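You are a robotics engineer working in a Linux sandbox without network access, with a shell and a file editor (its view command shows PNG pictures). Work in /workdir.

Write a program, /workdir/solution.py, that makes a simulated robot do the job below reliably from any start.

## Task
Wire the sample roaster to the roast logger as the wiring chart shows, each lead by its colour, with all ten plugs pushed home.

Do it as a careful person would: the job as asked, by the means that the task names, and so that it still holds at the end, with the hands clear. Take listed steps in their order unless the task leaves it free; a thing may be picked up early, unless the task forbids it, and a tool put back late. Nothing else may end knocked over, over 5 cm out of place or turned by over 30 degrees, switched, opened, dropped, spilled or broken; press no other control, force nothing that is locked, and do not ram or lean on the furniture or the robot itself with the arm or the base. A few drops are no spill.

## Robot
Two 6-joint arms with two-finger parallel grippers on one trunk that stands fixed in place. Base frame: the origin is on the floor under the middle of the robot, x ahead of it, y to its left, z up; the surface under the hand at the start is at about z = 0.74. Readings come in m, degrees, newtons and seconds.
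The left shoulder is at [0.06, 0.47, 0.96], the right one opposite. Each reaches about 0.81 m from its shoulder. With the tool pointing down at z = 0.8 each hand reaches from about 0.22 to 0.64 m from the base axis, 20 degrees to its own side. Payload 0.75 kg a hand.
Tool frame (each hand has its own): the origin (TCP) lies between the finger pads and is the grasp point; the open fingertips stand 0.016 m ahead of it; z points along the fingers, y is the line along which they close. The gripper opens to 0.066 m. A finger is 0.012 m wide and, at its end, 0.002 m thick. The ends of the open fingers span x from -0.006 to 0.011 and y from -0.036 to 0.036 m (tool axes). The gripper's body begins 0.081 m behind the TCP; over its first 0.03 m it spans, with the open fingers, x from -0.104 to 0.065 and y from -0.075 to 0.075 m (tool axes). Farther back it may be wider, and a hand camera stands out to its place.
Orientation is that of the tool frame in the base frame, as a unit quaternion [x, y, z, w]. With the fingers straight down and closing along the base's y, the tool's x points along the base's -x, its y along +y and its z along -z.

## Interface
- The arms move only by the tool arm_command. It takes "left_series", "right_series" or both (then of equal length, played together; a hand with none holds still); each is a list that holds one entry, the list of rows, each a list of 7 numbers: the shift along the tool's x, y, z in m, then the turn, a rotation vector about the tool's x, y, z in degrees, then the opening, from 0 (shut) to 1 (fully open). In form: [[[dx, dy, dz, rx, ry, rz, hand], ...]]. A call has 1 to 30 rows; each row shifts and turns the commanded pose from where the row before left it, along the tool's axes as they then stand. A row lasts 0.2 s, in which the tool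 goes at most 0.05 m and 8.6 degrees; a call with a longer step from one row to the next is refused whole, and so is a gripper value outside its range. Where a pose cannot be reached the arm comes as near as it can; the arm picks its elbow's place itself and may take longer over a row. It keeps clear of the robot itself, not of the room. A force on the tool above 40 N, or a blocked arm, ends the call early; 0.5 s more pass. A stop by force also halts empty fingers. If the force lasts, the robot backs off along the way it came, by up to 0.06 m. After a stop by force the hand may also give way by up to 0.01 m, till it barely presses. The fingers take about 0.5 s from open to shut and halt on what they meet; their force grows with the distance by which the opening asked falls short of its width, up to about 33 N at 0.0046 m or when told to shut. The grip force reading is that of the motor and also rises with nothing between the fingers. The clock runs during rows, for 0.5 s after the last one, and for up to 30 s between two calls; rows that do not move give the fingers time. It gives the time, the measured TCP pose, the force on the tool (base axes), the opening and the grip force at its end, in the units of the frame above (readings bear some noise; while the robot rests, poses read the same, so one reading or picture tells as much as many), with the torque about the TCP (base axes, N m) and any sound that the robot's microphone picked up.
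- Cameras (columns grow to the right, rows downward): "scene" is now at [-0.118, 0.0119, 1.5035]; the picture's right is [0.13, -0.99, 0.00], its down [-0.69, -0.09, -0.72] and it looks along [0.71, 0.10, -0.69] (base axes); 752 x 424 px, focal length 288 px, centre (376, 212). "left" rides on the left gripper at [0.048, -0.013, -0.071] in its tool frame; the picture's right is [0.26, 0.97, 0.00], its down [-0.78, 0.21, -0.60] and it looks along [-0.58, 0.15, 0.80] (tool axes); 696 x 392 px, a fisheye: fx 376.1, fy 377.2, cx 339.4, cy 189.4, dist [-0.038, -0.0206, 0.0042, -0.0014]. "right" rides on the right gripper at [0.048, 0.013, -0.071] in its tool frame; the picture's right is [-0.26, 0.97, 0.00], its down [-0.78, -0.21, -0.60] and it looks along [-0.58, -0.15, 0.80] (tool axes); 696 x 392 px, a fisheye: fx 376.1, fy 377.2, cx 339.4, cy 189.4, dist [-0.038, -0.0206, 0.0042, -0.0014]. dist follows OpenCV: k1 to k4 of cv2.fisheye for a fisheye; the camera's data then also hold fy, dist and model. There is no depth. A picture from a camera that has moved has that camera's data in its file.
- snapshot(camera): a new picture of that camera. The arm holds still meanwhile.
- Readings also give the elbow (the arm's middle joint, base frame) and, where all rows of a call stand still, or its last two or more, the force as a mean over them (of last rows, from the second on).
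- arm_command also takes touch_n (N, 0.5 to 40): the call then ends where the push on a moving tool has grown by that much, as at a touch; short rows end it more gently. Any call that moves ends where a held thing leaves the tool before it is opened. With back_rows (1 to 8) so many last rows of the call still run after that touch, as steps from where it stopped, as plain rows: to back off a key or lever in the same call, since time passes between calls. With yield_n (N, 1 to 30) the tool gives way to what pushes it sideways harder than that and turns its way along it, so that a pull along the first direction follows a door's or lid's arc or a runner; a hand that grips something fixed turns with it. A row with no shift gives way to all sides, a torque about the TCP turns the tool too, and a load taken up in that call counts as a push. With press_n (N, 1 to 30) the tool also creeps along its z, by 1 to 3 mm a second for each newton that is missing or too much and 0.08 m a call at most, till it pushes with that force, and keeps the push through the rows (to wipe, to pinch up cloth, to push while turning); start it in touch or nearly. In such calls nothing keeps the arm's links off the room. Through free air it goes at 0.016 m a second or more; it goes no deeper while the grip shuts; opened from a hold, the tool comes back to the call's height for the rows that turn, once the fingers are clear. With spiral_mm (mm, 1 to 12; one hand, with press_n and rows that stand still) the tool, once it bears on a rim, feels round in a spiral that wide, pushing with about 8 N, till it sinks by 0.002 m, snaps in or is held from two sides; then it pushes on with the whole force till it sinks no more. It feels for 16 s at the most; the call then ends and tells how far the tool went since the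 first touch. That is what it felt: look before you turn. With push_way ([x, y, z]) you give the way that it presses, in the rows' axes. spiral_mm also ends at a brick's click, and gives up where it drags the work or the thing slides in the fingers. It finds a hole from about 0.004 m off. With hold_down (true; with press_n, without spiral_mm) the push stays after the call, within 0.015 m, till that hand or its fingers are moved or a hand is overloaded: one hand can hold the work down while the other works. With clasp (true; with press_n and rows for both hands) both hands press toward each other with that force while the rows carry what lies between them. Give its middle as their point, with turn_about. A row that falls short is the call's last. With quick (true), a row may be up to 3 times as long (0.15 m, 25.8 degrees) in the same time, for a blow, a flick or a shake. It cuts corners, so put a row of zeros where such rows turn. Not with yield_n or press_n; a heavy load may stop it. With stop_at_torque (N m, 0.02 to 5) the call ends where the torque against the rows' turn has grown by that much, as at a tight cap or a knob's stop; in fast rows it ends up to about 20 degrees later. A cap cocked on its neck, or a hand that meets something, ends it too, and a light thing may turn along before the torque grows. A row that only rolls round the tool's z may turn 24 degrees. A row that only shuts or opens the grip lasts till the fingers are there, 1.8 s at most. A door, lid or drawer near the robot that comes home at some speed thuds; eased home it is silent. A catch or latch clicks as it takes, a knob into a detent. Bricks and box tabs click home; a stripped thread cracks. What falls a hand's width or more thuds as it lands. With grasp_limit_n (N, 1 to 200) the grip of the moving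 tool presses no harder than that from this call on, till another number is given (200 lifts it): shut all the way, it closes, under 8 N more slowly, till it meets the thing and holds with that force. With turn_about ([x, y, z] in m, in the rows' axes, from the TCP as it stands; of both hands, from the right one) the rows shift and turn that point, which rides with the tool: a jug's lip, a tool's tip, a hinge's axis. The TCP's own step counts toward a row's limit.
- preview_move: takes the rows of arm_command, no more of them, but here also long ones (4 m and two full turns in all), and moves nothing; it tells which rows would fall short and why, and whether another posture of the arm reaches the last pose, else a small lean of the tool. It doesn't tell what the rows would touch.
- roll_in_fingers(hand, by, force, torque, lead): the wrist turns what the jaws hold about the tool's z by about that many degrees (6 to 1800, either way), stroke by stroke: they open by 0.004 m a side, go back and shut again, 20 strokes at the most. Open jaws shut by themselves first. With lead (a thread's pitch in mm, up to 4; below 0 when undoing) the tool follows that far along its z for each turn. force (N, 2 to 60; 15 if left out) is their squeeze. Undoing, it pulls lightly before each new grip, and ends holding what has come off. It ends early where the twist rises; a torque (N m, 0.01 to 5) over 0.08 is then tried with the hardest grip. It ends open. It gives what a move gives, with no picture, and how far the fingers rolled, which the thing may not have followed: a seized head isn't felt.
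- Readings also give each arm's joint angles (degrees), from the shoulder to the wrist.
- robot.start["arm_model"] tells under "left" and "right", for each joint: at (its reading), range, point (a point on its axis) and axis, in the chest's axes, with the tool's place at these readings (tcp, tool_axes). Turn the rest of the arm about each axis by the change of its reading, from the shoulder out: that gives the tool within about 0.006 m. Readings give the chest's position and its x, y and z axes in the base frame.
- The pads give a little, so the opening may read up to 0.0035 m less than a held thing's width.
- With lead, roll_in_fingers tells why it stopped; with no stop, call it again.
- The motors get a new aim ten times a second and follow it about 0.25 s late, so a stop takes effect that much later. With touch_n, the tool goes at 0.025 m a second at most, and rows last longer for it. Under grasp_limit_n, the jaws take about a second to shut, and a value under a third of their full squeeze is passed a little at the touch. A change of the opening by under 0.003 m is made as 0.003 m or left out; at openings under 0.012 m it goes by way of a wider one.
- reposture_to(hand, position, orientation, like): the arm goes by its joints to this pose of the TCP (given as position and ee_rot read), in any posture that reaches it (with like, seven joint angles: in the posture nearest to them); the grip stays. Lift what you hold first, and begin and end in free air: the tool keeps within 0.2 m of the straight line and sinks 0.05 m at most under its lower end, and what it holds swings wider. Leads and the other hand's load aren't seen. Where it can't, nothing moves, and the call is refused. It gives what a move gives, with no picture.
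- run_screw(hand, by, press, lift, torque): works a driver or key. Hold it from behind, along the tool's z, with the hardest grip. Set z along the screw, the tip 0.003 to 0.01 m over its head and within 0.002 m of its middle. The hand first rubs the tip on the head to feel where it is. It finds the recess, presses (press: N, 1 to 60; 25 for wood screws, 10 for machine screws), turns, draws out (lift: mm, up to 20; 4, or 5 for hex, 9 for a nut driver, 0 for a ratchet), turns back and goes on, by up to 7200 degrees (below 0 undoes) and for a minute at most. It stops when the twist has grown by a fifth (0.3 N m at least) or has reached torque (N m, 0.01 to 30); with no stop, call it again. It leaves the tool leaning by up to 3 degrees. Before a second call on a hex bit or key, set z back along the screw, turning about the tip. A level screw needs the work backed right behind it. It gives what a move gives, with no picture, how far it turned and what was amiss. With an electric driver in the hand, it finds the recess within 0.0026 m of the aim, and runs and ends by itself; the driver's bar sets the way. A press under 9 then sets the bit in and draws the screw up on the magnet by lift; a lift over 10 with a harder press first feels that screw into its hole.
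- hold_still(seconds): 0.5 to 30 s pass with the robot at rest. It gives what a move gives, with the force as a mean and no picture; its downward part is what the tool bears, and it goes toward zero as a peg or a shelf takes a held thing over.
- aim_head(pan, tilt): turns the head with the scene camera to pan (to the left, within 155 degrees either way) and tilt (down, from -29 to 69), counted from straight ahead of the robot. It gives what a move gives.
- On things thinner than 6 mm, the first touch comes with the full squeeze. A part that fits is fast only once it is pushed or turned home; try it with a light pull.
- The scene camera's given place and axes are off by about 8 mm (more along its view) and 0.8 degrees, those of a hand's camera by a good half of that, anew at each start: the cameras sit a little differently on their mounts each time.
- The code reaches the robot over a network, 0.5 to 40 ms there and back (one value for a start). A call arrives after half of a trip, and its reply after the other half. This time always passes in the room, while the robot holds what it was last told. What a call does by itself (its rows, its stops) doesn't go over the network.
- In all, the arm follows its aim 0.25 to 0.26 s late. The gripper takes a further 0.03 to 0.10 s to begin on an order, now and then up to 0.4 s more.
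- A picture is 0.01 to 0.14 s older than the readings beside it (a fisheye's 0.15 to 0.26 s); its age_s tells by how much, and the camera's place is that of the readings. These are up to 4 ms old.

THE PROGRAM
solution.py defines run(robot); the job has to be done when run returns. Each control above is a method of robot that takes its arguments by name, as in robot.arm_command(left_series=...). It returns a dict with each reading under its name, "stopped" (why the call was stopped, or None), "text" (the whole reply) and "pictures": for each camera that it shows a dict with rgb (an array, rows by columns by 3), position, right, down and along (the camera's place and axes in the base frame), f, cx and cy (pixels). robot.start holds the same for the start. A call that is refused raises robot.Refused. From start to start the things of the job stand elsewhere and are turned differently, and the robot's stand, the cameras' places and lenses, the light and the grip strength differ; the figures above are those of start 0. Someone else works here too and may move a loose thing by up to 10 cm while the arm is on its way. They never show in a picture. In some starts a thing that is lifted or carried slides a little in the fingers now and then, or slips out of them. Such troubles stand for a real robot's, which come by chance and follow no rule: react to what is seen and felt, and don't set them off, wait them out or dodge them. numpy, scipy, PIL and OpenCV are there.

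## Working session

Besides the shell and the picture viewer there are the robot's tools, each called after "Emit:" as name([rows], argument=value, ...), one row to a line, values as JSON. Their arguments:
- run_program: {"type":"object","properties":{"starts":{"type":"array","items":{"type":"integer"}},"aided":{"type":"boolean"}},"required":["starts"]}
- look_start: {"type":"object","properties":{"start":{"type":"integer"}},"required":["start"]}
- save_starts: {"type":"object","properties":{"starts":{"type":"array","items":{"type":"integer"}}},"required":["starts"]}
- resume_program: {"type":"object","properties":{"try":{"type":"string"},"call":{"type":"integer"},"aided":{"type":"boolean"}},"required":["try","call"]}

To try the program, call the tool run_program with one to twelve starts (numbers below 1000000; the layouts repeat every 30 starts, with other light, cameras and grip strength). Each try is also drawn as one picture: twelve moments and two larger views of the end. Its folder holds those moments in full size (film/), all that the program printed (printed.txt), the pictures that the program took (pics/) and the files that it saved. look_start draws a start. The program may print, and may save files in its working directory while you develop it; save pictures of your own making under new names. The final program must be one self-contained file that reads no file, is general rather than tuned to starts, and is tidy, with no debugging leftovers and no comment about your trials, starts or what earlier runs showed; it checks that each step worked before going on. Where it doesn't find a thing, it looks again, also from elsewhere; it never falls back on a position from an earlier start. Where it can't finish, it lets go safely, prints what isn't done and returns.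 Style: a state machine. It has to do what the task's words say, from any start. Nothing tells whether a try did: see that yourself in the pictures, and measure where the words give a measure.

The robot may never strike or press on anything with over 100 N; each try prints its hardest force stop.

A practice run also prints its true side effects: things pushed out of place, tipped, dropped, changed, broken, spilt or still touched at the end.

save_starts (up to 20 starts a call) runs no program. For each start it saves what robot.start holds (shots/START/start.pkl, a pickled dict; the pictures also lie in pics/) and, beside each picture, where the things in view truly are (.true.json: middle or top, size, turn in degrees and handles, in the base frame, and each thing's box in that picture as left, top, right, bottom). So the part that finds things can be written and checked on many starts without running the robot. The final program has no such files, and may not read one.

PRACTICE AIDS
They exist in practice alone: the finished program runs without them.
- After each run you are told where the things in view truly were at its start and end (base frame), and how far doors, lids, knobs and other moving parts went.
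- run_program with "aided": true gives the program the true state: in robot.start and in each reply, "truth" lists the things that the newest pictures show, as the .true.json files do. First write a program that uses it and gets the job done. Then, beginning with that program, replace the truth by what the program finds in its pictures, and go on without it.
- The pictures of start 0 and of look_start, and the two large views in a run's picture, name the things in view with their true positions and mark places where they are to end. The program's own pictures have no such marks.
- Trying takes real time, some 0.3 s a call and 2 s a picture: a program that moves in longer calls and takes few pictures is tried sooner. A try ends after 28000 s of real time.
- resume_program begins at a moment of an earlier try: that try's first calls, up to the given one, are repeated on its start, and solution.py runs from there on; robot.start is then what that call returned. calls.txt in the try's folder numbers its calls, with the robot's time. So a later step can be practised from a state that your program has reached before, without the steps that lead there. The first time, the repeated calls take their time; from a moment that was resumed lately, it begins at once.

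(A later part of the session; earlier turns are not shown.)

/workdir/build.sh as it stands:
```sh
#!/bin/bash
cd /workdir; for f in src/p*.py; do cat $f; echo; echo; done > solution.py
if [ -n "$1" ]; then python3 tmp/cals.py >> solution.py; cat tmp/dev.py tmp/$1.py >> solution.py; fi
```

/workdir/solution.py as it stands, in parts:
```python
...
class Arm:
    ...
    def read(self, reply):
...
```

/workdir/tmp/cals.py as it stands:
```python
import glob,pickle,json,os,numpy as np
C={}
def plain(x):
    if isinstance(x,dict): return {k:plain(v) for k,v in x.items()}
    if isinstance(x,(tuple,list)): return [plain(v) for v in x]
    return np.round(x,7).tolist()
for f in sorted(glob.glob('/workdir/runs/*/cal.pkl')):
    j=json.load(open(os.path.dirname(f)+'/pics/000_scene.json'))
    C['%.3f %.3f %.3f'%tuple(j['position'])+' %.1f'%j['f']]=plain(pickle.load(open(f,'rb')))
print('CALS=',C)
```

```bash
cd /workdir && cat src/p5_calib.py src/p6_plugs.py src/p7_chart.py
```

```text
# ---------------------------------------------------------------- an arm's own errors

class Calibration:
    """Fits an arm's joint zeros, its camera's mount and its device's place to sightings of the sockets."""

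    SPREAD = np.r_[np.array([0.5, 0.5, 0.5, 3, 3, 3]) * DEG, [0.5 * DEG] * 3, [5 * MM] * 3,
                   30 * MM, 30 * MM, 0.3 * MM, 2 * DEG]

    def __init__(self, arm, rough_device):
        self.arm, self.rough_device, self.device = arm, rough_device, rough_device
        self.x, self.covariance, self.views = np.zeros(len(self.SPREAD)), None, []

    def _unpack(self, x):
        x, mount = x * self.SPREAD, self.arm.stated_mount
        return (x[:6], Pose(turn(x[6:9]) @ mount.R, mount.p + x[9:12]),
                level(self.rough_device.p + x[12:15], self.rough_device.yaw + x[15]))

    def _eye(self, x, q):
        zero, mount, device = self._unpack(x)
        return device.inv() @ self.arm.chain.forward(q + zero) @ mount

    def misses(self, x):
        return np.concatenate([picture.project(self._eye(x, q), SOCKET_PLACES[list(seen)]) - list(seen.values())
                               for picture, q, seen in self.views])

    def add(self, picture, seen):
        def residuals(x):
            misses = self.misses(x).ravel() / 0.8
            return np.r_[misses / (1 + (misses / 2) ** 2) ** 0.35, x]

        self.views.append((picture, self.arm.q, seen))
        rough = least_squares(lambda x: np.r_[self.misses(x).ravel() / 2, x], self.x, method="lm")
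        fine = least_squares(residuals, rough.x, method="lm")
        self.x, self.covariance = fine.x, np.linalg.inv(fine.jac.T @ fine.jac)
        self.arm.zero, self.arm.mount, self.device = self._unpack(self.x)

    def doubt(self, q):
        """How far the sockets may show from where they are expected in a posture."""
        places = np.array([self._eye(self.x + step, q).inv().p for step in [0, *1e-3 * np.eye(len(self.x))]])
        J = (places[1:] - places[0]).T / 1e-3
        return np.sqrt(np.trace(J @ self.covariance @ J.T))


def calibrate(arm, name, room):
    """Look at a device's sockets from many sides; updates the arm and the device's frame."""
    fit, arm.opening = Calibration(arm, room.frames[name]), FULL_OPENING

    def views(headings, tilts, leans, distance, angles, gap):
        for *axes, angle in itertools.product(headings, tilts, leans, angles):
            hand = viewpoint(arm, fit.device.p, hand_axes(*np.radians(axes)), distance, angle * DEG)
            q = arm.solve(hand) if room.clearance(hand, arm.opening) > gap else None
            if arm.leeway(q) > 5 * DEG and abs(q[3]) < 90 * DEG:
                yield hand, q

    def look_from(hand):
        try:
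            travel(arm, hand, room)
        except Trouble:
            return
        picture = arm.look()
        seen = sight_sockets(picture, fit.device.inv() @ arm.eye(), name, 0.02 if fit.views else None)
        if len(seen) >= (3 if fit.views else 5):
            fit.add(picture, seen)
            room.frames[name] = fit.device

    for hand, _ in views([0], (33, 22), [0], 0.39, (18, 14, 22, 10, 26, 42, 6, 30), 0.06):
        if not fit.views:
            look_from(hand)
    if not fit.views:
        raise Trouble(f"the sockets of the {name} were not found")
    tried = []
    while len(fit.views) < 7 and len(tried) < 10:
        distance = 0.16 if len(fit.views) in (4, 6) else 0.25
        choice = [(fit.doubt(q), hand, q)
                  for hand, q in views((-35, -15, 0, 15, 35), (15, 30, 42), (-20, 0, 20), distance, [21], 0.025)
                  if all(np.abs(q - other).max() > 10 * DEG for other in tried)]
        if not choice:
            break
        _, hand, q = max(choice, key=lambda view: view[0] if view[0] < 9 * MM else -view[0])
        tried.append(q)
        look_from(hand)
    return fit


def correct_scene_eye(picture, rough_frames, frames):
    """The scene camera's pose that puts the devices where the hands have found them."""
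    feet = np.array([[0, y, TABLE_Z - SOCKET_Z] for y in (-0.05, 0.05)])
    pixels = picture.project(picture.pose, np.concatenate([rough_frames[name](feet) for name in frames]))
    points = np.concatenate([frame(feet) for frame in frames.values()])

    def eye_of(x):
        return Pose(turn(x[:3] * 1.5 * DEG) @ picture.pose.R, picture.pose.p + x[3:] * 8 * MM)

    return eye_of(least_squares(lambda x: np.r_[(picture.project(eye_of(x), points) - pixels).ravel() / 2, x],
                                np.zeros(6)).x)
# ---------------------------------------------------------------- finding plugs

def survey_bench(picture, eye, room, colour):
    """The loose plugs of a colour that the scene camera shows: (score, frame), the likeliest first."""
    middle = room.middle
    points = grid(np.arange(0.19, middle[0] + 0.08, 2 * MM), middle[1] + np.arange(-0.56, 0.56, 2 * MM),
                  PLUG_Z + 3 * MM)
    free = open_bench(picture, eye, points, room)
    inner = (np.abs(points[..., 1] - middle[1]) < 0.3) & (points[..., 0] > 0.25)
    light = Light(picture, eye, points[free & inner][::9])
    plain = np.abs(np.log((sample(picture.rgb, picture.project(eye, points)) + 1) / light.grey)).max(-1) < 0.3
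    free &= cv2.blur(plain.astype(np.float32), (35, 35)) > 0.2
    free &= ~behind_seated(eye, points, room, colour)
    return spot_plugs(picture, eye, light.tint(picture.rgb, colour), points, free)


def behind_seated(eye, points, room, colour):
    """Which points on the bench a seated plug of this colour hides."""
    hidden = np.zeros(points.shape[:2], bool)
    for end in room.ends:
        if end.seated and end.colour == colour:
            for x in (-10 * MM, -30 * MM):
                ray = unit(room.socket(end)([x, 0, 0]) - eye.p)
                hidden |= np.linalg.norm(np.cross(points - eye.p, ray), axis=-1) < 22 * MM
    return hidden


def sight_plug(arm, picture, colour, guess):
    """A lying plug's frame from a hand camera, at a guess, and the share of its outline that was found.

    The twist of its cord may hold a plug up on an edge.
    """
    eye, covers, best = arm.eye(), finger_covers(arm, picture), (None, 0.6)
    fields = plug_fields(picture, arm.light, colour)
    for roll in (0, 30, -30):
        start = level([*guess.p[:2], PLUG_Z + abs(roll) / 20 * MM], guess.yaw)
        for shown in fields:
            plug, share = fit_plug(picture, eye, shown, start, (6, 6, 1.2, 5 + abs(roll) / 3, 4, 12), covers,
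                                   (10, 6, 3, 2, 2), roll * DEG)
            share -= 0.08 * bool(roll)
            if (share > best[1] and np.linalg.norm(plug.p - guess.p) < 10 * MM
                    and colour_of(picture, eye, arm.light, plug, covers) == colour):
                best = (plug, share)
        if best[1] > 0.85:
            break
    return best


def seek_plug(arm, picture, colour, place, room):
    """The frame of a plug that lies anywhere round a place, from a hand camera; or None."""
    eye, steps = arm.eye(), np.arange(-0.14, 0.14, 1.5 * MM)
    points = grid(place[0] + steps, place[1] + steps, PLUG_Z + 3 * MM)
    free = open_bench(picture, eye, points, room, finger_covers(arm, picture))
    free &= ~behind_seated(eye, points, room, colour)
    if free.sum() < 500:
        return None
    arm.light = Light(picture, eye, points[free & (np.linalg.norm(points - place, axis=-1) < 0.07)]
                          if free[70:117, 70:117].sum() > 500 else points[free])
    spots = [spot for shown in plug_fields(picture, arm.light, colour)
             for score, spot in spot_plugs(picture, eye, shown, points, free)[:3] if score > 0.2]
    return max((sight_plug(arm, picture, colour, spot) for spot in spots), key=lambda fit: fit[1], default=[None])[0]


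def squared(held):
    """A plug's frame in the hand with its sides flat on the pads."""
    side = np.sign(held.R[1, 1])
    return Pose(hand_axes(0, np.arctan2(held.R[2, 0], -held.R[0, 0])).T * [1, side, side], held.p * [1, 0, 1])


def sight_held(arm, picture, colour):
    """The held plug's frame in the hand's, near where it was or where it may have slid to; or None."""
    fields, covers, best = plug_fields(picture, arm.light, colour), finger_covers(arm, picture)[:1], (0.6, None)
    for pitch, along, down, shown in itertools.product((0, -18, 18), (0, -6, 6), (0, 4), fields):
        guess = squared(arm.held) @ Pose(turn([0, pitch * DEG, 0]), [along * MM, 0, -down * MM])
        held, share = fit_plug(picture, arm.eye_in_hand, shown, guess, (3, 0.7, 3, 2, 8, 1.5), covers,
                               (14, 8, 4, 2, 2))
        if share > best[0]:
            best = (share, held)
        if share > 0.85:
            break
    return best[1]


def sight_front(arm, picture, device, frame, plugs):
    """A device's frame, set right by the sockets that show past the fingers and past plugs; or None."""
    eye, body = frame.inv() @ arm.eye(), np.concatenate([PLUG[0] * 1.05, rod((28 * MM, 2.5 * MM))])
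    covers = finger_covers(arm, picture) + [hull(picture.project(arm.eye(), plug(body))) for plug in plugs]
    discs = [rod((0, DISC_RADIUS)) + place for place in SOCKET_PLACES]
    x, share = fit_outline(picture, disc_field(picture, device), discs, lambda x: eye.shifted(-x),
                           np.full(3, 2 * MM), (12, 6, 3, 2), covers)
    return frame @ Pose(p=x) if share > 0.4 else None


def sight_seated(arm, picture, socket, end):
    """The frame of an end's plug in its socket, or None."""
    guess, best = socket @ Pose(turn([end.roll, 0, 0]), [-PLUG_NOSE, 0, 0]), (0.55, None)
    for out, shown in itertools.product((0, 5, 10), plug_fields(picture, arm.light, end.colour)):
        plug, share = fit_plug(picture, arm.eye(), shown, guess @ Pose(p=[-out * MM, 0, 0]), (4, 1.2, 0.6, 8, 2, 2),
                               finger_covers(arm, picture), (8, 4, 2, 2))
        if share > best[0]:
            best = (share, plug)
    return best[1]


# ---------------------------------------------------------------- ways to hold a plug

PICK_OPENING = 25 * MM
TILTS = np.radians([44, 38, 32, 26, 20, 14, 7, 0, -12, -24, -36])
ENTERED = 3.5 * MM
ALONG_FINGERS = Pose(turn([0, -np.pi / 2, 0]))


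def grip_pose(plug, tilt, lean):
    """The hand on a lying plug with its fingertips down at the bench."""
    axes = hand_axes(plug.yaw, tilt, lean)
    tips = np.array([[x, y, 16 * MM] for x in (-5.2 * MM, 5.2 * MM) for y in (-10 * MM, 10 * MM)]) @ axes.T
    across = turn(UP * plug.yaw) @ turn([lean, 0, 0])
    hand = Pose(axes, plug.p + across @ [3 * MM, 0, -4 * MM] - axes[:, 2] * 16 * MM)
    floor = plug.p[2] - PLUG_WIDTH / 2
    return hand.shifted(across[:, 2] * max(0, floor - hand.p[2] - tips[:, 2].min()) / across[2, 2])


def by_body(tilt):
    """A plug in the hand as it is after a plain grip."""
    plug = level([0, 0, PLUG_Z])
    return grip_pose(plug, tilt, 0).inv() @ plug


def backed(hand, distance):
    return hand.shifted(-hand.R[:, 2] * distance)


def pin_tip(held, colour):
    return held @ Pose(p=[PLUG_NOSE + PIN_LENGTH[colour], 0, 0])


def push_line(arm, room, end, held):
    """The socket's frame, rolled about the pin so that the arm pushes with a bent elbow and wrist, or None.

    Returns first a measure of how awkward that posture still is.
    """
    best = (np.inf, None)
    for roll in range(-48, 49, 8):
        line = room.socket(end) @ Pose(turn([roll * DEG, 0, 0]))
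        hands = [line @ Pose(p=[x, 0, 0]) @ held.inv() for x in (-PLUG_NOSE, -0.07)]
        if room.clearance(hands[0], 0) < MM or hands[0](HAND_BODY)[:, 2].min() < TABLE_Z + 17 * MM:
            continue
        postures = [arm.solve(hand) for hand in hands]
        if min(map(arm.leeway, postures)) > 0.5 * DEG:
            (_, shoulder, elbow, *_), wrist = postures[0] / DEG, min(q[4] for q in postures) / DEG
            cost = 0.3 * abs(roll) + 0.4 * max(0, 32 - wrist) + 0.06 * max(0, 70 - elbow) ** 2 + max(0, shoulder - 60)
            if cost < best[0]:
                best = (cost, line)
    return best


def push_costs(arm, room, end):
    """How awkward the push at a socket would be, for each tilt of the fingers on the plug."""
    return {tilt: max(push_line(arm, room, end, by_body(tilt) @ Pose(turn([0, pitch * DEG, 0])))[0] for pitch in (-2, 2))
            if tilt >= 0 else np.inf for tilt in TILTS}


@dataclass
class Grip:
    """A way to take a lying plug: on its body or back on its cord, from behind or from the pin's side."""
    tilt: float
    lean: float
    opening: float
    swing: float = 0.0
    back: float = 0.0
    aside: float = 0.0

    def pose(self, plug):
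        flat = level(plug.p, plug.yaw)
        return grip_pose(level(flat([-self.back, self.aside, 0]), plug.yaw + self.swing), self.tilt, self.lean)

    def cost(self, plug):
        """How far it is from the best grip, which has the pads flat on the plug's sides."""
        askew = abs(wrap(4 * (self.lean - plug.roll * np.cos(self.swing))) / 4) / DEG * (self.back == 0)
        return abs(self.tilt / DEG - 32) + 0.3 * abs(self.lean) / DEG + 0.7 * askew + 3 * max(0, askew - 18)


def choose_grip(arm, plug, room, costs=None):
    """An arm's best grip on a lying plug, fit for a push if that push's costs are given; or None."""
    kinds = [(0, 6 * MM, PICK_OPENING), (15, 1.5 * MM, 20 * MM)]
    if costs is None:
        costs = dict.fromkeys(TILTS, 0)
        kinds.append((60, 1.5 * MM, 20 * MM, np.pi))
        kinds += [(100 + back + 5 * abs(aside), MM, 16 * MM, swing, back * MM, aside * MM)
                  for swing in (0, np.pi) for back in (27, 45) for aside in (0, -4, 4)]
    grips = [(extra + cost, gap, Grip(tilt, lean * DEG, *kind)) for extra, gap, *kind in kinds
             for lean in range(-30, 31, 6) for tilt, cost in costs.items() if cost < min(costs.values()) + 35]
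    for _, gap, grip in sorted(grips, key=lambda item: item[0] + item[2].cost(plug)):
        hand = grip.pose(plug)
        if all(room.clearance(pose, grip.opening) > gap for pose in (hand, backed(hand, 0.04))):
            q = arm.solve(hand)
            if arm.leeway(q) > 3 * DEG and arm.plan([backed(hand, 0.04)], q):
                return grip
    return None


def clutter(picture, eye, spot):
    """How much the scene camera shows lying where a plug and the fingers round it would come."""
    points = spot(grid(np.arange(-40, 41, 2) * MM, np.arange(-30, 31, 2) * MM, -5 * MM))
    seen = np.log(sample(picture.rgb, picture.project(eye, points)) + 10)
    return np.abs(seen - np.median(seen, (0, 1))).max(-1)[8:-8, 4:-4].mean()


def choose_spot(carrier, taker, room, end, picture, eye):
    """A free place on the bench for the held plug, at best one from which an arm can take it to its socket."""
    device, here = room.frames[end.device].p, (carrier.hand() @ carrier.held).p
    anchors = [room.socket(other).p for other in room.ends if other.seated and other.colour == end.colour]
    spots = [level([x, device[1] + taker.sign * y, PLUG_Z], taker.sign * yaw * DEG)
             for x in np.arange(0.28, device[0] - 0.08, 0.02) for y in np.arange(-0.2, 0.25, 0.03) for yaw in (25, 50, -20)]
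    spots = [spot for spot in spots if all(np.linalg.norm(spot.p - anchor) < 0.46 for anchor in anchors)]
    spare, costs = None, push_costs(taker, room, end)
    for spot in sorted(spots, key=lambda spot: clutter(picture, eye, spot) + 0.08 * np.linalg.norm(spot.p - here)):
        hand = spot @ carrier.held.inv()
        if room.clearance(hand, PICK_OPENING) > 10 * MM and all(
                carrier.leeway(carrier.solve(pose)) > 3 * DEG for pose in (hand, hand.shifted(UP * 0.04))):
            grips = (choose_grip(taker, level(spot.p, spot.yaw + swing * DEG), room, costs) for swing in (-12, 12))
            if all(grip and abs(grip.lean) < 10 * DEG for grip in grips):
                return spot
            spare = spare or spot
    return spare


# ---------------------------------------------------------------- hand work

def close_on(arm, hand, plug):
    """Go in along the fingers to a pose and shut them on a plug."""
    arm.go(backed(hand, 0.025), backed(hand, 0.017), step=0.004)
    off = arm.creep(hand @ ALONG_FINGERS, ALONG_FINGERS, MM, 2 * MM, touch=-5 * MM, lag=1.5 * MM)
    if off.p[0] < -8 * MM:
        raise Trouble("something is in the way of the fingers")
    arm.set_opening(0, rest=5)
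    if not holds_plug(arm):
        raise Trouble("the fingers shut on nothing")
    arm.held = arm.hand().inv() @ plug


def holds_plug(arm):
    return arm.opening == 0 and arm.width > 1.8 * MM


def holds_squarely(arm):
    return arm.opening == 0 and abs(arm.width - PLUG_WIDTH + MM) < 1.6 * MM


def let_go(arm):
    """Open the fingers where they are and draw them away."""
    arm.relax()
    arm.set_opening(max(arm.opening, arm.width + 9 * MM) if arm.opening == 0 else arm.opening)
    arm.held, hand = None, arm.hand()
    arm.go_first(backed(hand, 0.04), hand.shifted(UP * 0.04), backed(hand, 0.02), step=0.006)


def lay_down(arm, spot):
    """Lower the held plug on to the bench from above a spot."""
    down = Pose(turn([0, np.pi / 2, 0]))
    arm.go(*(spot.shifted(UP * height) @ arm.held.inv() for height in (0.028, 0.018)), step=0.006)
    arm.creep(spot @ down, arm.held @ down, MM, 2 * MM, touch=-6 * MM, lag=1.5 * MM)


def press(arm, line, tip, pin, vigour=0.5, latched=False):
    """Push harder step by step till the plug has snapped home, a latched one firmly; returns how deep the pin went.

    The push points from the middle of the grip at the pin, so that the plug does not tip in the fingers.
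    Vigour scales the last steps. A pin that stays on the socket's rim, or a plug that slides in the grip, ends it early.
    """
    off, gain, arm.snapped = line.inv() @ arm.hand() @ tip, 0.0, arm.snapped or latched
    across, way = off.p[1:], unit(line(off.p) - arm.hand()([0, 0, arm.held.p[2] / 2 + 4 * MM]))
    for step in range(24):
        snapped = arm.snapped
        size = np.interp(np.linalg.norm(arm.force), (26, 34), (1, vigour))
        shift = line.R @ [0.4 * MM + gain, *(0.5 * (across - off.p[1:]))]
        stopped = arm.nudge(line(off.p), size * shift, force=2.5 * size * way)
        before, off = off, line.inv() @ arm.hand() @ tip
        gain = 0 if arm.snapped else np.clip(off.p[0] - before.p[0], 0, 2 * MM)
        on_rim = step >= 2 and off.p[0] < min(0.5 * MM * (step + 1), ENTERED)
        done = (snapped and not latched) or (arm.snapped and np.linalg.norm(arm.force) > 28)
        if stopped or done or on_rim or off.p[0] > pin + 7 * MM:
            break
    if stopped and arm.snapped and not latched:
        return press(arm, line, tip, pin, latched=True)
    return off.p[0]
# ---------------------------------------------------------------- reading the chart

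CHART = Pose(turn([0, 25 * DEG, 0]), np.array([158, -26, 137]) * MM)  # in the logger's frame
CHART_ROWS = np.array([[0, 0, z * MM] for z in (65, 32.5, 0, -32.5, -65)])
LABEL_PLACES = SOCKET_PLACES + [0, 0, 22.5 * MM]


def read_patches(arm, room, frame, places, half, axes, distance, angle):
    """Flat pictures of five patches of print: the hand looks at the middle one, then at any that was hidden."""
    patch = grid(0, np.linspace(half[0], -half[0], 100), np.linspace(half[1], -half[1], 40)).swapaxes(0, 1) * MM
    patches = {}
    for aim in (2, 0, 4, 1, 3):
        if aim not in patches:
            picture = look_at(arm, room, frame(places[aim]), axes, distance, angle)
            covers = finger_covers(arm, picture)
            for k, place in enumerate(places):
                pixels = picture.project(arm.eye(), frame(patch + place))
                rim = pixels[::13, ::11].reshape(-1, 2)
                if picture.holds(rim).all() and all(depth_inside(cover, rim).max() < -3 for cover in covers):
                    patches.setdefault(k, sample(picture.rgb, pixels))
    if len(patches) < len(places):
        raise Trouble("some of the print is hidden")
    return [patches[k] for k in range(len(places))]


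def word_shape(patch):
    """A printed word, light or dark, brought to one size, as a unit vector."""
    grey = cv2.GaussianBlur(patch.mean(-1), (0, 0), 0.8)
    ink = np.abs(grey - np.median(np.concatenate([grey[0], grey[-1]])))
    inked = np.argwhere(ink >= 0.5 * np.percentile(ink, 97))
    places = inked.mean(0) + inked.std(0) * grid(np.linspace(-2, 2, 20), np.linspace(-2, 2, 40), 0)[..., :2]
    shape = cv2.GaussianBlur(sample(ink, places[..., ::-1]), (0, 0), 0.8)
    return unit((shape - shape.mean()).ravel())


def pair_off(likeness, least):
    """The column that goes with each row, if every pair is alike enough."""
    rows, columns = linear_sum_assignment(-likeness)
    if likeness[rows, columns].min() < least:
        raise Trouble("the chart is not clear")
    return [int(column) for column in columns]


def read_labels(arm, room, name, heading):
    """The shapes of the words over a device's sockets."""
    axes = hand_axes(-arm.sign * heading / 2, 35 * DEG)
    return np.array([word_shape(patch) for patch in
                     read_patches(arm, room, room.frames[name], LABEL_PLACES, (24, 11.5), axes, 0.24, 18 * DEG)])


def read_wiring(arm, room, labels, heading):
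    """The ends of the leads: each row's colour, and the sockets whose labels look like the row's two words."""
    left, right = (read_patches(arm, room, room.frames["logger"] @ CHART, CHART_ROWS + [0, y * MM, 0], (half, 14),
                                hand_axes(heading, 30 * DEG), 0.28, 42 * DEG) for y, half in ((113, 41), (-88, 45)))
    sockets = {name: pair_off(np.array([word_shape(word) for word in words]) @ labels[name].T, 0.6)
               for name, words in (("roaster", left), ("logger", [patch[:, 40:] for patch in right]))}
    bars = np.array([patch[12:28, 4:22].mean((0, 1)) / np.median(patch[:, 40:], (0, 1)) for patch in right])
    shades = np.array([SHADES[colour] for colour in COLOURS]) / SHADES["white"]
    colours = pair_off(1 - np.abs(chroma(bars)[:, None] - chroma(shades)), 0.55)
    return [End(COLOURS[colour], name, sockets[name][row]) for row, colour in enumerate(colours) for name in DEVICES]
```

```bash
cd /workdir && cat src/p8_job.py; cat tmp/dev.py tmp/full.py
```

```text
# ---------------------------------------------------------------- the job

MOST_TRIES = 12
# Where to aim the pin, in mm from the socket's middle as it is seen: there first, then in rings round it.
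AIMS = [(0, 0), (0, -0.8), (0, 0.6)] + [(radius * np.sin(angle), -radius * np.cos(angle))
                                       for radius, count in ((1.4, 6), (2.6, 10))
                                       for angle in np.arange(count) * 2 * np.pi / count]


class Job:
    """The state machine: each state is a method that checks its own outcome and returns the next state."""

    def __init__(self, robot):
        self.robot = robot
        self.arms = {"roaster": Arm(robot, "left"), "logger": Arm(robot, "right")}
        self.arm, self.room = self.arms["roaster"], Room({})
        self.scene = self.scene_eye = self.end = self.plug = self.grip = self.line = None
        self.relaying = self.disturbed = False
        self.aims, self.empty = [], []

    def run(self):
        state, mishaps = self.find_devices, 0
        while state:
            try:
                state = state()
            except (Trouble, self.robot.Refused, ValueError, cv2.error) as trouble:
                print(f"{state.__name__}: {trouble}")
                mishaps += 1
                if state == self.finish:
                    break
                state = self.recover if mishaps < (100 if self.room.ends else 3) else self.finish
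        left = [str(end) for end in self.room.ends if not end.home] if self.room.ends else ["all ten plugs"]
        print(f"Not done: {', '.join(left)}." if left else "All ten plugs are home.")

    def park(self, but=None):
        for arm in self.arms.values():
            rest = Pose(hand_axes(0, 0), [0.27, arm.sign * 0.47, 1.03])
            if arm is not but and arm.hand().gap(rest)[0] > 0.05:
                self.arm = arm
                travel(arm, rest, self.room, rest=1)

    def use(self, arm):
        self.park(but=arm)
        self.arm = arm

    def view_scene(self):
        self.scene = Picture(self.robot.snapshot(camera="scene")["pictures"]["scene"])

    def count_try(self):
        self.end.tries += 1
        if self.end.tries > MOST_TRIES:
            raise Trouble(f"{self.end} is given up")

    def check_hold(self, picture):
        """Make sure that the plug is still in the fingers, and see how it lies in them now."""
        arm = self.arm
        if not holds_plug(arm):
            raise Trouble(f"{self.end} slipped out")
        if holds_squarely(arm):
            arm.held = sight_held(arm, picture, self.end.colour) or squared(arm.held)

    def choose_arm(self):
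        """The socket's own arm, if it can take the plug straight there; else an arm that can move the plug."""
        own = self.arms[self.end.device]
        other = next(arm for arm in self.arms.values() if arm is not own)
        for arm, costs in ((own, push_costs(own, self.room, self.end)), (own, None), (other, None)):
            self.grip, self.relaying = choose_grip(arm, self.plug, self.room, costs), costs is None
            if self.grip:
                arm.opening = self.grip.opening
                return arm
        return own if own.sign * self.plug.p[1] > 0 else other

    # The states

    def find_devices(self):
        self.park()
        for pan, tilt in ((3, 50), (3, 42), (18, 50), (-12, 50)):
            self.robot.aim_head(pan=pan, tilt=tilt)
            self.view_scene()
            self.room.frames = find_devices(self.scene) or {}
            if self.room.frames:
                return self.calibrate
        raise Trouble("the roaster and the logger were not found")

    def calibrate(self):
        rough = dict(self.room.frames)
        for name, arm in self.arms.items():
            self.use(arm)
            calibrate(arm, name, self.room)
        self.scene_eye = correct_scene_eye(self.scene, rough, self.room.frames)
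        return self.read_chart

    def read_chart(self):
        for heading in (20, 35, 5, 28):
            try:
                labels = {}
                for name, arm in self.arms.items():
                    self.use(arm)
                    labels[name] = read_labels(arm, self.room, name, heading * DEG)
                self.room.ends = read_wiring(self.arms["logger"], self.room, labels, heading * DEG)
                return self.survey
            except Trouble as trouble:
                print(f"read_chart: {trouble}")
        raise Trouble("the wiring chart could not be read")

    def survey(self):
        """Choose the next plug, first any that is to be checked.

        Each device is filled from its inner socket outward, so that no lead gets wound round a seated one.
        """
        room, middle = self.room, self.room.middle[1]
        ends = [end for end in room.ends if not end.home and end.tries < MOST_TRIES]
        if not ends:
            return self.inspect
        self.end = end = min(ends, key=lambda end: (not end.seated, end.tries // 5, DEVICES.index(end.device),
                                                    abs(room.socket(end).p[1] - middle)))
        if end.seated:
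            return self.check
        self.count_try()
        self.park()
        self.view_scene()
        plugs = [plug for score, plug in survey_bench(self.scene, self.scene_eye, room, end.colour) if score > 0.35
                 and not any(other is end and np.linalg.norm(plug.p - place) < 15 * MM for other, place in self.empty)]
        if not any(other.seated and other.colour == end.colour for other in room.ends):
            sign = self.arms[end.device].sign
            plugs = sorted((plug for plug in plugs[:2] if sign * (plug.p[1] - middle) > -0.08),
                           key=lambda plug: -sign * plug.p[1])
        self.plug = plugs[0] if plugs else None
        return self.locate if self.plug else self.search

    def search(self):
        """Go over the bench with the hand cameras for a plug that the scene camera does not show."""
        middle = self.room.middle
        for arm in sorted(self.arms.values(), key=lambda arm: arm is not self.arms[self.end.device]):
            self.use(arm)
            arm.opening = FULL_OPENING
            for y, x in itertools.product((0.06, 0.24, 0.42), (middle[0] - 0.08, middle[0] - 0.24)):
                spot = np.array([x, middle[1] + arm.sign * y, PLUG_Z])
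                try:
                    picture = look_at(arm, self.room, spot, hand_axes(0, 20 * DEG), 0.25)
                except Trouble:
                    continue
                self.plug = seek_plug(arm, picture, self.end.colour, spot, self.room)
                if self.plug:
                    return self.locate
        self.end.tries += 3
        raise Trouble(f"{self.end} was not found")

    def locate(self):
        """Look at the plug with the hand that is to take it."""
        arm, guess = self.choose_arm(), self.plug
        self.use(arm)
        aslant = hand_axes(guess.yaw / 3, 5 * DEG)
        for axes in (self.grip.pose(guess).R if self.grip else hand_axes(0, 20 * DEG), aslant):
            self.plug = seek_plug(arm, look_at(arm, self.room, guess.p, axes), self.end.colour, guess.p, self.room)
            if self.plug:
                taker = self.choose_arm()
                if self.grip is None:
                    raise Trouble(f"{self.end} is out of reach")
                if taker is arm:
                    return self.grasp
                self.count_try()
                return self.locate
        self.empty.append((self.end, guess.p))
        raise Trouble(f"{self.end} is not where it seemed to be")

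    def grasp(self):
        arm, self.disturbed = self.arm, True
        travel(arm, backed(self.grip.pose(self.plug), 0.032), self.room)
        plug, _ = sight_plug(arm, arm.look(), self.end.colour, self.plug)
        if plug is None:
            raise Trouble(f"{self.end} has moved")
        if self.grip.cost(plug) > self.grip.cost(self.plug) + 20:
            self.plug = plug
            self.count_try()
            return self.grasp if self.choose_arm() is arm and self.grip else self.locate
        close_on(arm, self.grip.pose(plug), level(plug.p, plug.yaw))
        self.empty = []
        arm.go_first(arm.hand().shifted(UP * 0.05), backed(arm.hand(), 0.035), step=0.012)
        self.check_hold(arm.look())
        return self.carry if holds_squarely(arm) and not self.relaying else self.set_down

    def set_down(self):
        """Lay the plug where it can be taken better."""
        arm = self.arm
        spot = choose_spot(arm, self.arms[self.end.device], self.room, self.end, self.scene, self.scene_eye)
        if spot is None:
            raise Trouble(f"there is no place for {self.end}")
        travel(arm, spot.shifted(UP * 0.04) @ arm.held.inv(), self.room, step=0.03)
        lay_down(arm, spot)
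        let_go(arm)
        return self.survey

    def carry(self):
        arm = self.arm
        _, self.line = push_line(arm, self.room, self.end, arm.held)
        if self.line is None:
            return self.set_down
        before = (self.line @ Pose(p=[-0.085, 0, 0])).shifted(UP * 0.025)
        travel(arm, before @ arm.held.inv(), self.room, step=0.03)
        self.check_hold(arm.look())
        self.aims = list(AIMS)
        return self.line_up

    def line_up(self):
        """Bring the pin close to the socket and see where the two truly are."""
        arm, end, tip = self.arm, self.end, pin_tip(self.arm.held, self.end.colour)
        arm.go(*(self.line @ Pose(p=[x, 0, 0]) @ tip.inv() for x in (-0.044, -0.036)), step=0.007)
        arm.creep(self.line, tip, -0.014, 2 * MM, touch=0)
        arm.send([np.zeros(6)])
        picture = arm.look()
        self.check_hold(picture)
        frames, plugs = self.room.frames, [arm.hand() @ arm.held, *self.room.seated_plugs()]
        frames[end.device] = sight_front(arm, picture, end.device, frames[end.device], plugs) or frames[end.device]
        self.line = Pose(self.line.R, self.room.socket(end).p)
        return self.insert

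    def insert(self):
        """Feel the pin into the socket and push it home; if it stays on the rim, draw back for another aim."""
        arm, end, tip = self.arm, self.end, pin_tip(self.arm.held, self.end.colour)
        line, arm.snapped = self.line.shifted(np.r_[0, self.aims.pop(0)] * MM), False
        depth = arm.creep(line, tip, 6 * MM, 1.5 * MM, touch=-3 * MM).p[0]
        if depth > -3 * MM and holds_plug(arm):
            depth = press(arm, line, tip, PIN_LENGTH[end.colour], vigour=min(0.5 + end.pushes, 2.5))
        return self.release if depth > ENTERED or arm.snapped or not holds_plug(arm) else self.draw_back

    def draw_back(self):
        arm = self.arm
        arm.relax()
        arm.go(arm.hand().shifted(-self.line.R[:, 0] * 0.05), step=0.007, rest=2)
        self.end.seated = False
        self.check_hold(arm.look())
        return self.line_up if self.aims else self.set_down

    def release(self):
        end = self.end
        end.seated, end.snapped, end.gap, end.pushes = True, self.arm.snapped, None, end.pushes + 1
        end.roll = turn_vector(self.room.socket(end).R.T @ self.line.R)[0]
        let_go(self.arm)
        return self.check

    def check(self):
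        """See whether a plug sits home in its socket, sticks out of it or is gone."""
        end, arm, empty = self.end, self.arms[self.end.device], False
        self.use(arm)
        arm.opening = 40 * MM
        for heading, tilt in ((0, 30), (20, 20), (-20, 30)):
            try:
                picture = look_at(arm, self.room, self.room.socket(end)([-PLUG_NOSE, 0, 0]),
                                  hand_axes(-arm.sign * heading * DEG, tilt * DEG, end.roll), 0.15, 22 * DEG)
            except Trouble:
                continue
            frame = self.room.frames[end.device]
            frame = sight_front(arm, picture, end.device, frame, self.room.seated_plugs()) or frame
            socket = frame @ Pose(p=SOCKET_PLACES[end.socket])
            self.plug = sight_seated(arm, picture, socket, end)
            if self.plug:
                end.judge(-socket.inv()(self.plug.p)[0] - PLUG_NOSE)
                return self.survey if end.home else self.push_again
            empty |= fit_disc(picture, frame.inv() @ arm.eye(), end.device, SOCKET_PLACES[end.socket])[1] > 0.9
        end.seated = end.home = end.snapped and not empty
        return self.survey

    def push_again(self):
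        """Take a plug that sticks out: push it on if it is still latched, else put it in anew."""
        arm, end, room = self.arm, self.end, self.room.without(self.end)
        self.count_try()
        costs = push_costs(arm, room, end)
        held = by_body(min(costs, key=lambda tilt: costs[tilt] + abs(tilt / DEG - 32)))
        _, self.line = push_line(arm, room, end, held)
        if self.line is None:
            raise Trouble(f"{end} cannot be pushed on")
        plug = Pose(self.line.R, self.plug.p)
        arm.opening, self.aims, self.disturbed = 22 * MM, list(AIMS), True
        travel(arm, backed(plug @ held.inv(), 0.032), self.room)
        close_on(arm, plug @ held.inv(), plug)
        if not end.snapped:
            return self.draw_back
        press(arm, self.line, pin_tip(arm.held, end.colour), PIN_LENGTH[end.colour], latched=True)
        return self.release

    def inspect(self):
        """Have every plug checked once more, since work on one lead may have tugged at another."""
        if not self.disturbed:
            return self.finish
        self.disturbed = False
        for end in self.room.ends:
            end.home &= end.tries >= MOST_TRIES
        return self.survey

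    def recover(self):
        """After a mishap: put down what is held, free the hand and start over with a look."""
        arm = self.arm
        if arm.held is not None and holds_plug(arm) and not self.end.seated:
            try:
                arm.relax()
                return self.set_down()
            except Trouble as trouble:
                print(f"recover: {trouble}")
        if arm.hand().p[2] < TABLE_Z + 0.09 or arm.opening == 0:
            let_go(arm)
        return self.survey if self.room.ends else self.find_devices

    def finish(self):
        if self.arm.opening == 0:
            let_go(self.arm)
        self.park()


def run(robot):
    Job(robot).run()
import pickle,time
LOG=[]; TRACE=[]
np.set_printoptions(suppress=True, linewidth=170, precision=1)
def desc(p): return 'None' if p is None else '%s %s'%(p.p*1000,Rotation.from_matrix(p.R).as_euler('xyz',degrees=True))
class Spy:
    def __init__(s, robot):
        s.r=robot; s.start=robot.start; s.Refused=robot.Refused; s.last=robot.start; s.n=0; s.truth=robot.start.get('truth'); s.job=None
    def __getattr__(s, name):
        f=getattr(s.r,name)
        def g(**k):
            r=f(**k); s.n+=1
            if r.get('truth'): s.truth=r['truth']
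            if 'time' in r: s.last=r
            if name=='arm_command':
                x=[l for l in r['text'].split('\n') if l.startswith(('heard','stopped')) or 'short by' in l]
                if x: say('      TEXT',s.n,[l[:110] for l in x])
            if name=='snapshot':
                J=s.job; P=lambda p:None if p is None else (p.R,p.p)
                a={a.side:a for a in J.arms.values()}.get(k['camera']) if J else None
                LOG.append(dict(n=s.n,cam=k['camera'],pic=r['pictures'][k['camera']],truth=r.get('truth'),read={a:b for a,b in s.last.items() if a not in('pictures','truth')},
                    state=getattr(J,'state',''),end=J and J.end and (J.end.colour,J.end.device,J.end.socket),held=a and P(a.held),grey=a and a.light and (a.light.grey,a.light.ceiling),plug=J and P(J.plug),
                    frames=J and {k:P(v) for k,v in J.room.frames.items()},ends=J and [(e.colour,e.device,e.socket,e.seated,e.roll) for e in J.room.ends]))
            return r
        return g
NOTES=[]
def say(*a):
    NOTES.append(' '.join(map(str,a)))
def dump(robot):
    pickle.dump(dict(log=LOG,start=robot.start),open('log.pkl','wb')); open('notes.txt','w').write('\n'.join(NOTES)+'\n')
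def cal_key(robot):
    j=robot.start['pictures']['scene']; return '%.3f %.3f %.3f'%tuple(j['position'])+' %.1f'%j['f']
def spy_on(name,show,owner=None,when=lambda:True):
    f=getattr(owner,name) if owner else globals()[name]
    def g(*a,**k):
        n=len(SHARES); r=f(*a,**k); when() and say('    ',name,show(r,*a,**k),'#%d'%(len(LOG)-1),*['%.2f'%v for v in SHARES[n:n+6]]); return r
    setattr(owner,name,g) if owner else globals().__setitem__(name,g)
SHARES=[]; STATS=dict(pecks=0,snaps=0,relays=0,troubles=0,again=0)
def instrument(robot):
    global fit_outline,calibrate
    fo=fit_outline
    def fit_outline(*a,**k):
        r=fo(*a,**k); SHARES.append(r[1]); return r
    nudge=Arm.nudge
    def nudge2(s,*a,**k):
        r=nudge(s,*a,**k); TRACE.append((s.hand(),s.force)); return r
    Arm.nudge=nudge2
    def tr(goal,tip,last=8,force=False):
        out=' '.join('(%.1f %.1f %.1f%s)'%(*((goal.inv()@h@tip).p*1000),' %.0fN'%np.linalg.norm(f) if force else '') for h,f in TRACE[-last:]); n=len(TRACE); TRACE.clear(); return '%d: %s'%(n,out)
    spy_on('creep',lambda r,s,goal,tip,end,*a,**k:tr(goal,tip,10 if end>0.004 else 3),Arm)
    spy_on('press',lambda r,a,line,tip,*b,**k:tr(line,tip,20,True)+' q %s'%(a.q/DEG).round())
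    spy_on('seek_plug',lambda r,*a,**k:desc(r))
    spy_on('sight_plug',lambda r,*a,**k:desc(r[0]),when=lambda:robot.job.state=='grasp')
    spy_on('sight_held',lambda r,*a,**k:desc(r))
    spy_on('sight_front',lambda r,*a,**k:r and r.p*1000)
    spy_on('sight_seated',lambda r,a,p,socket,end:r and desc(socket.inv()@r))
    spy_on('pair_off',lambda r,m,least:'%s %s %s'%(r,np.round(100*m[range(5),r]),np.round(100*(m[range(5),r]-np.where(np.eye(5)[r]>0,-1,m).max(1)))))
    spy_on('fit_disc',lambda r,*a,**k:'%.2f'%r[1],when=lambda:robot.job.state=='check')
    spy_on('choose_spot',lambda r,*a,**k:desc(r))
    spy_on('close_on',lambda r,a,*b:'%.4f %s'%(a.width,desc(a.held)))
    cal=calibrate
    def calibrate(a,name,room):
        if USE_CACHE and cal_key(robot) in CALS:
            Z,F,E=CALS[cal_key(robot)]; P=lambda v:Pose(np.array(v[0]),v[1])
            a.zero=np.array(Z[name][0]); a.mount=P(Z[name][1:]); room.frames[name]=P(F[name]); return
        C=cal(a,name,room); say('    ',name,[len(v[2]) for v in C.views],'rms %.2f'%C.misses(C.x).std(),C.device.p*1000,'%.1f'%(C.device.yaw/DEG),a.zero/DEG)
    for name in [n for n in vars(Job) if n in STATES]:
        def wrap_state(f,name):
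            def g(s):
                s.state=name; say(robot.n,name,s.end or '')
                try: r=f(s)
                except Trouble as t: say('  TROUBLE',t,'w%.4f'%s.arm.width,'#%d'%(len(LOG)-1)); STATS['troubles']+=1; raise
                if name=='survey' and r==s.locate: say('    ->',s.end,desc(s.plug))
                if name=='locate' and s.grip: say('    grip',s.arm.side,s.relaying,round(s.grip.tilt/DEG),round(s.grip.lean/DEG),s.grip.opening,s.grip.back,s.grip.aside,round(s.grip.swing))
                if name=='calibrate': pickle.dump(({k:(a.zero,a.mount.R,a.mount.p) for k,a in s.arms.items()},{k:(v.R,v.p) for k,v in s.room.frames.items()},(s.scene_eye.R,s.scene_eye.p)),open('cal.pkl','wb'))
                for k,n in (('pecks','insert'),('relays','set_down'),('again','push_again')): STATS[k]+=name==n
                return r
            g.__name__=name; return g
        setattr(Job,name,wrap_state(getattr(Job,name),name))
STATES='find_devices calibrate read_chart survey search locate grasp set_down carry line_up insert draw_back release check push_again inspect recover finish'.split()
USE_CACHE=True
def dev_run(robot,tweak=None):
    robot=Spy(robot); instrument(robot); J=Job(robot); robot.job=J
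    if tweak: tweak(J)
    try: J.run()
    finally:
        dump(robot); STATS['snaps']=sum(e.home for e in J.room.ends); print(STATS)
def run(robot): dev_run(robot)
```

```bash
cd /workdir && ./build.sh full && python3 -c "import ast;ast.parse(open('solution.py').read())" && cp -r src tmp/src_v3
```

```text
(no output)
```

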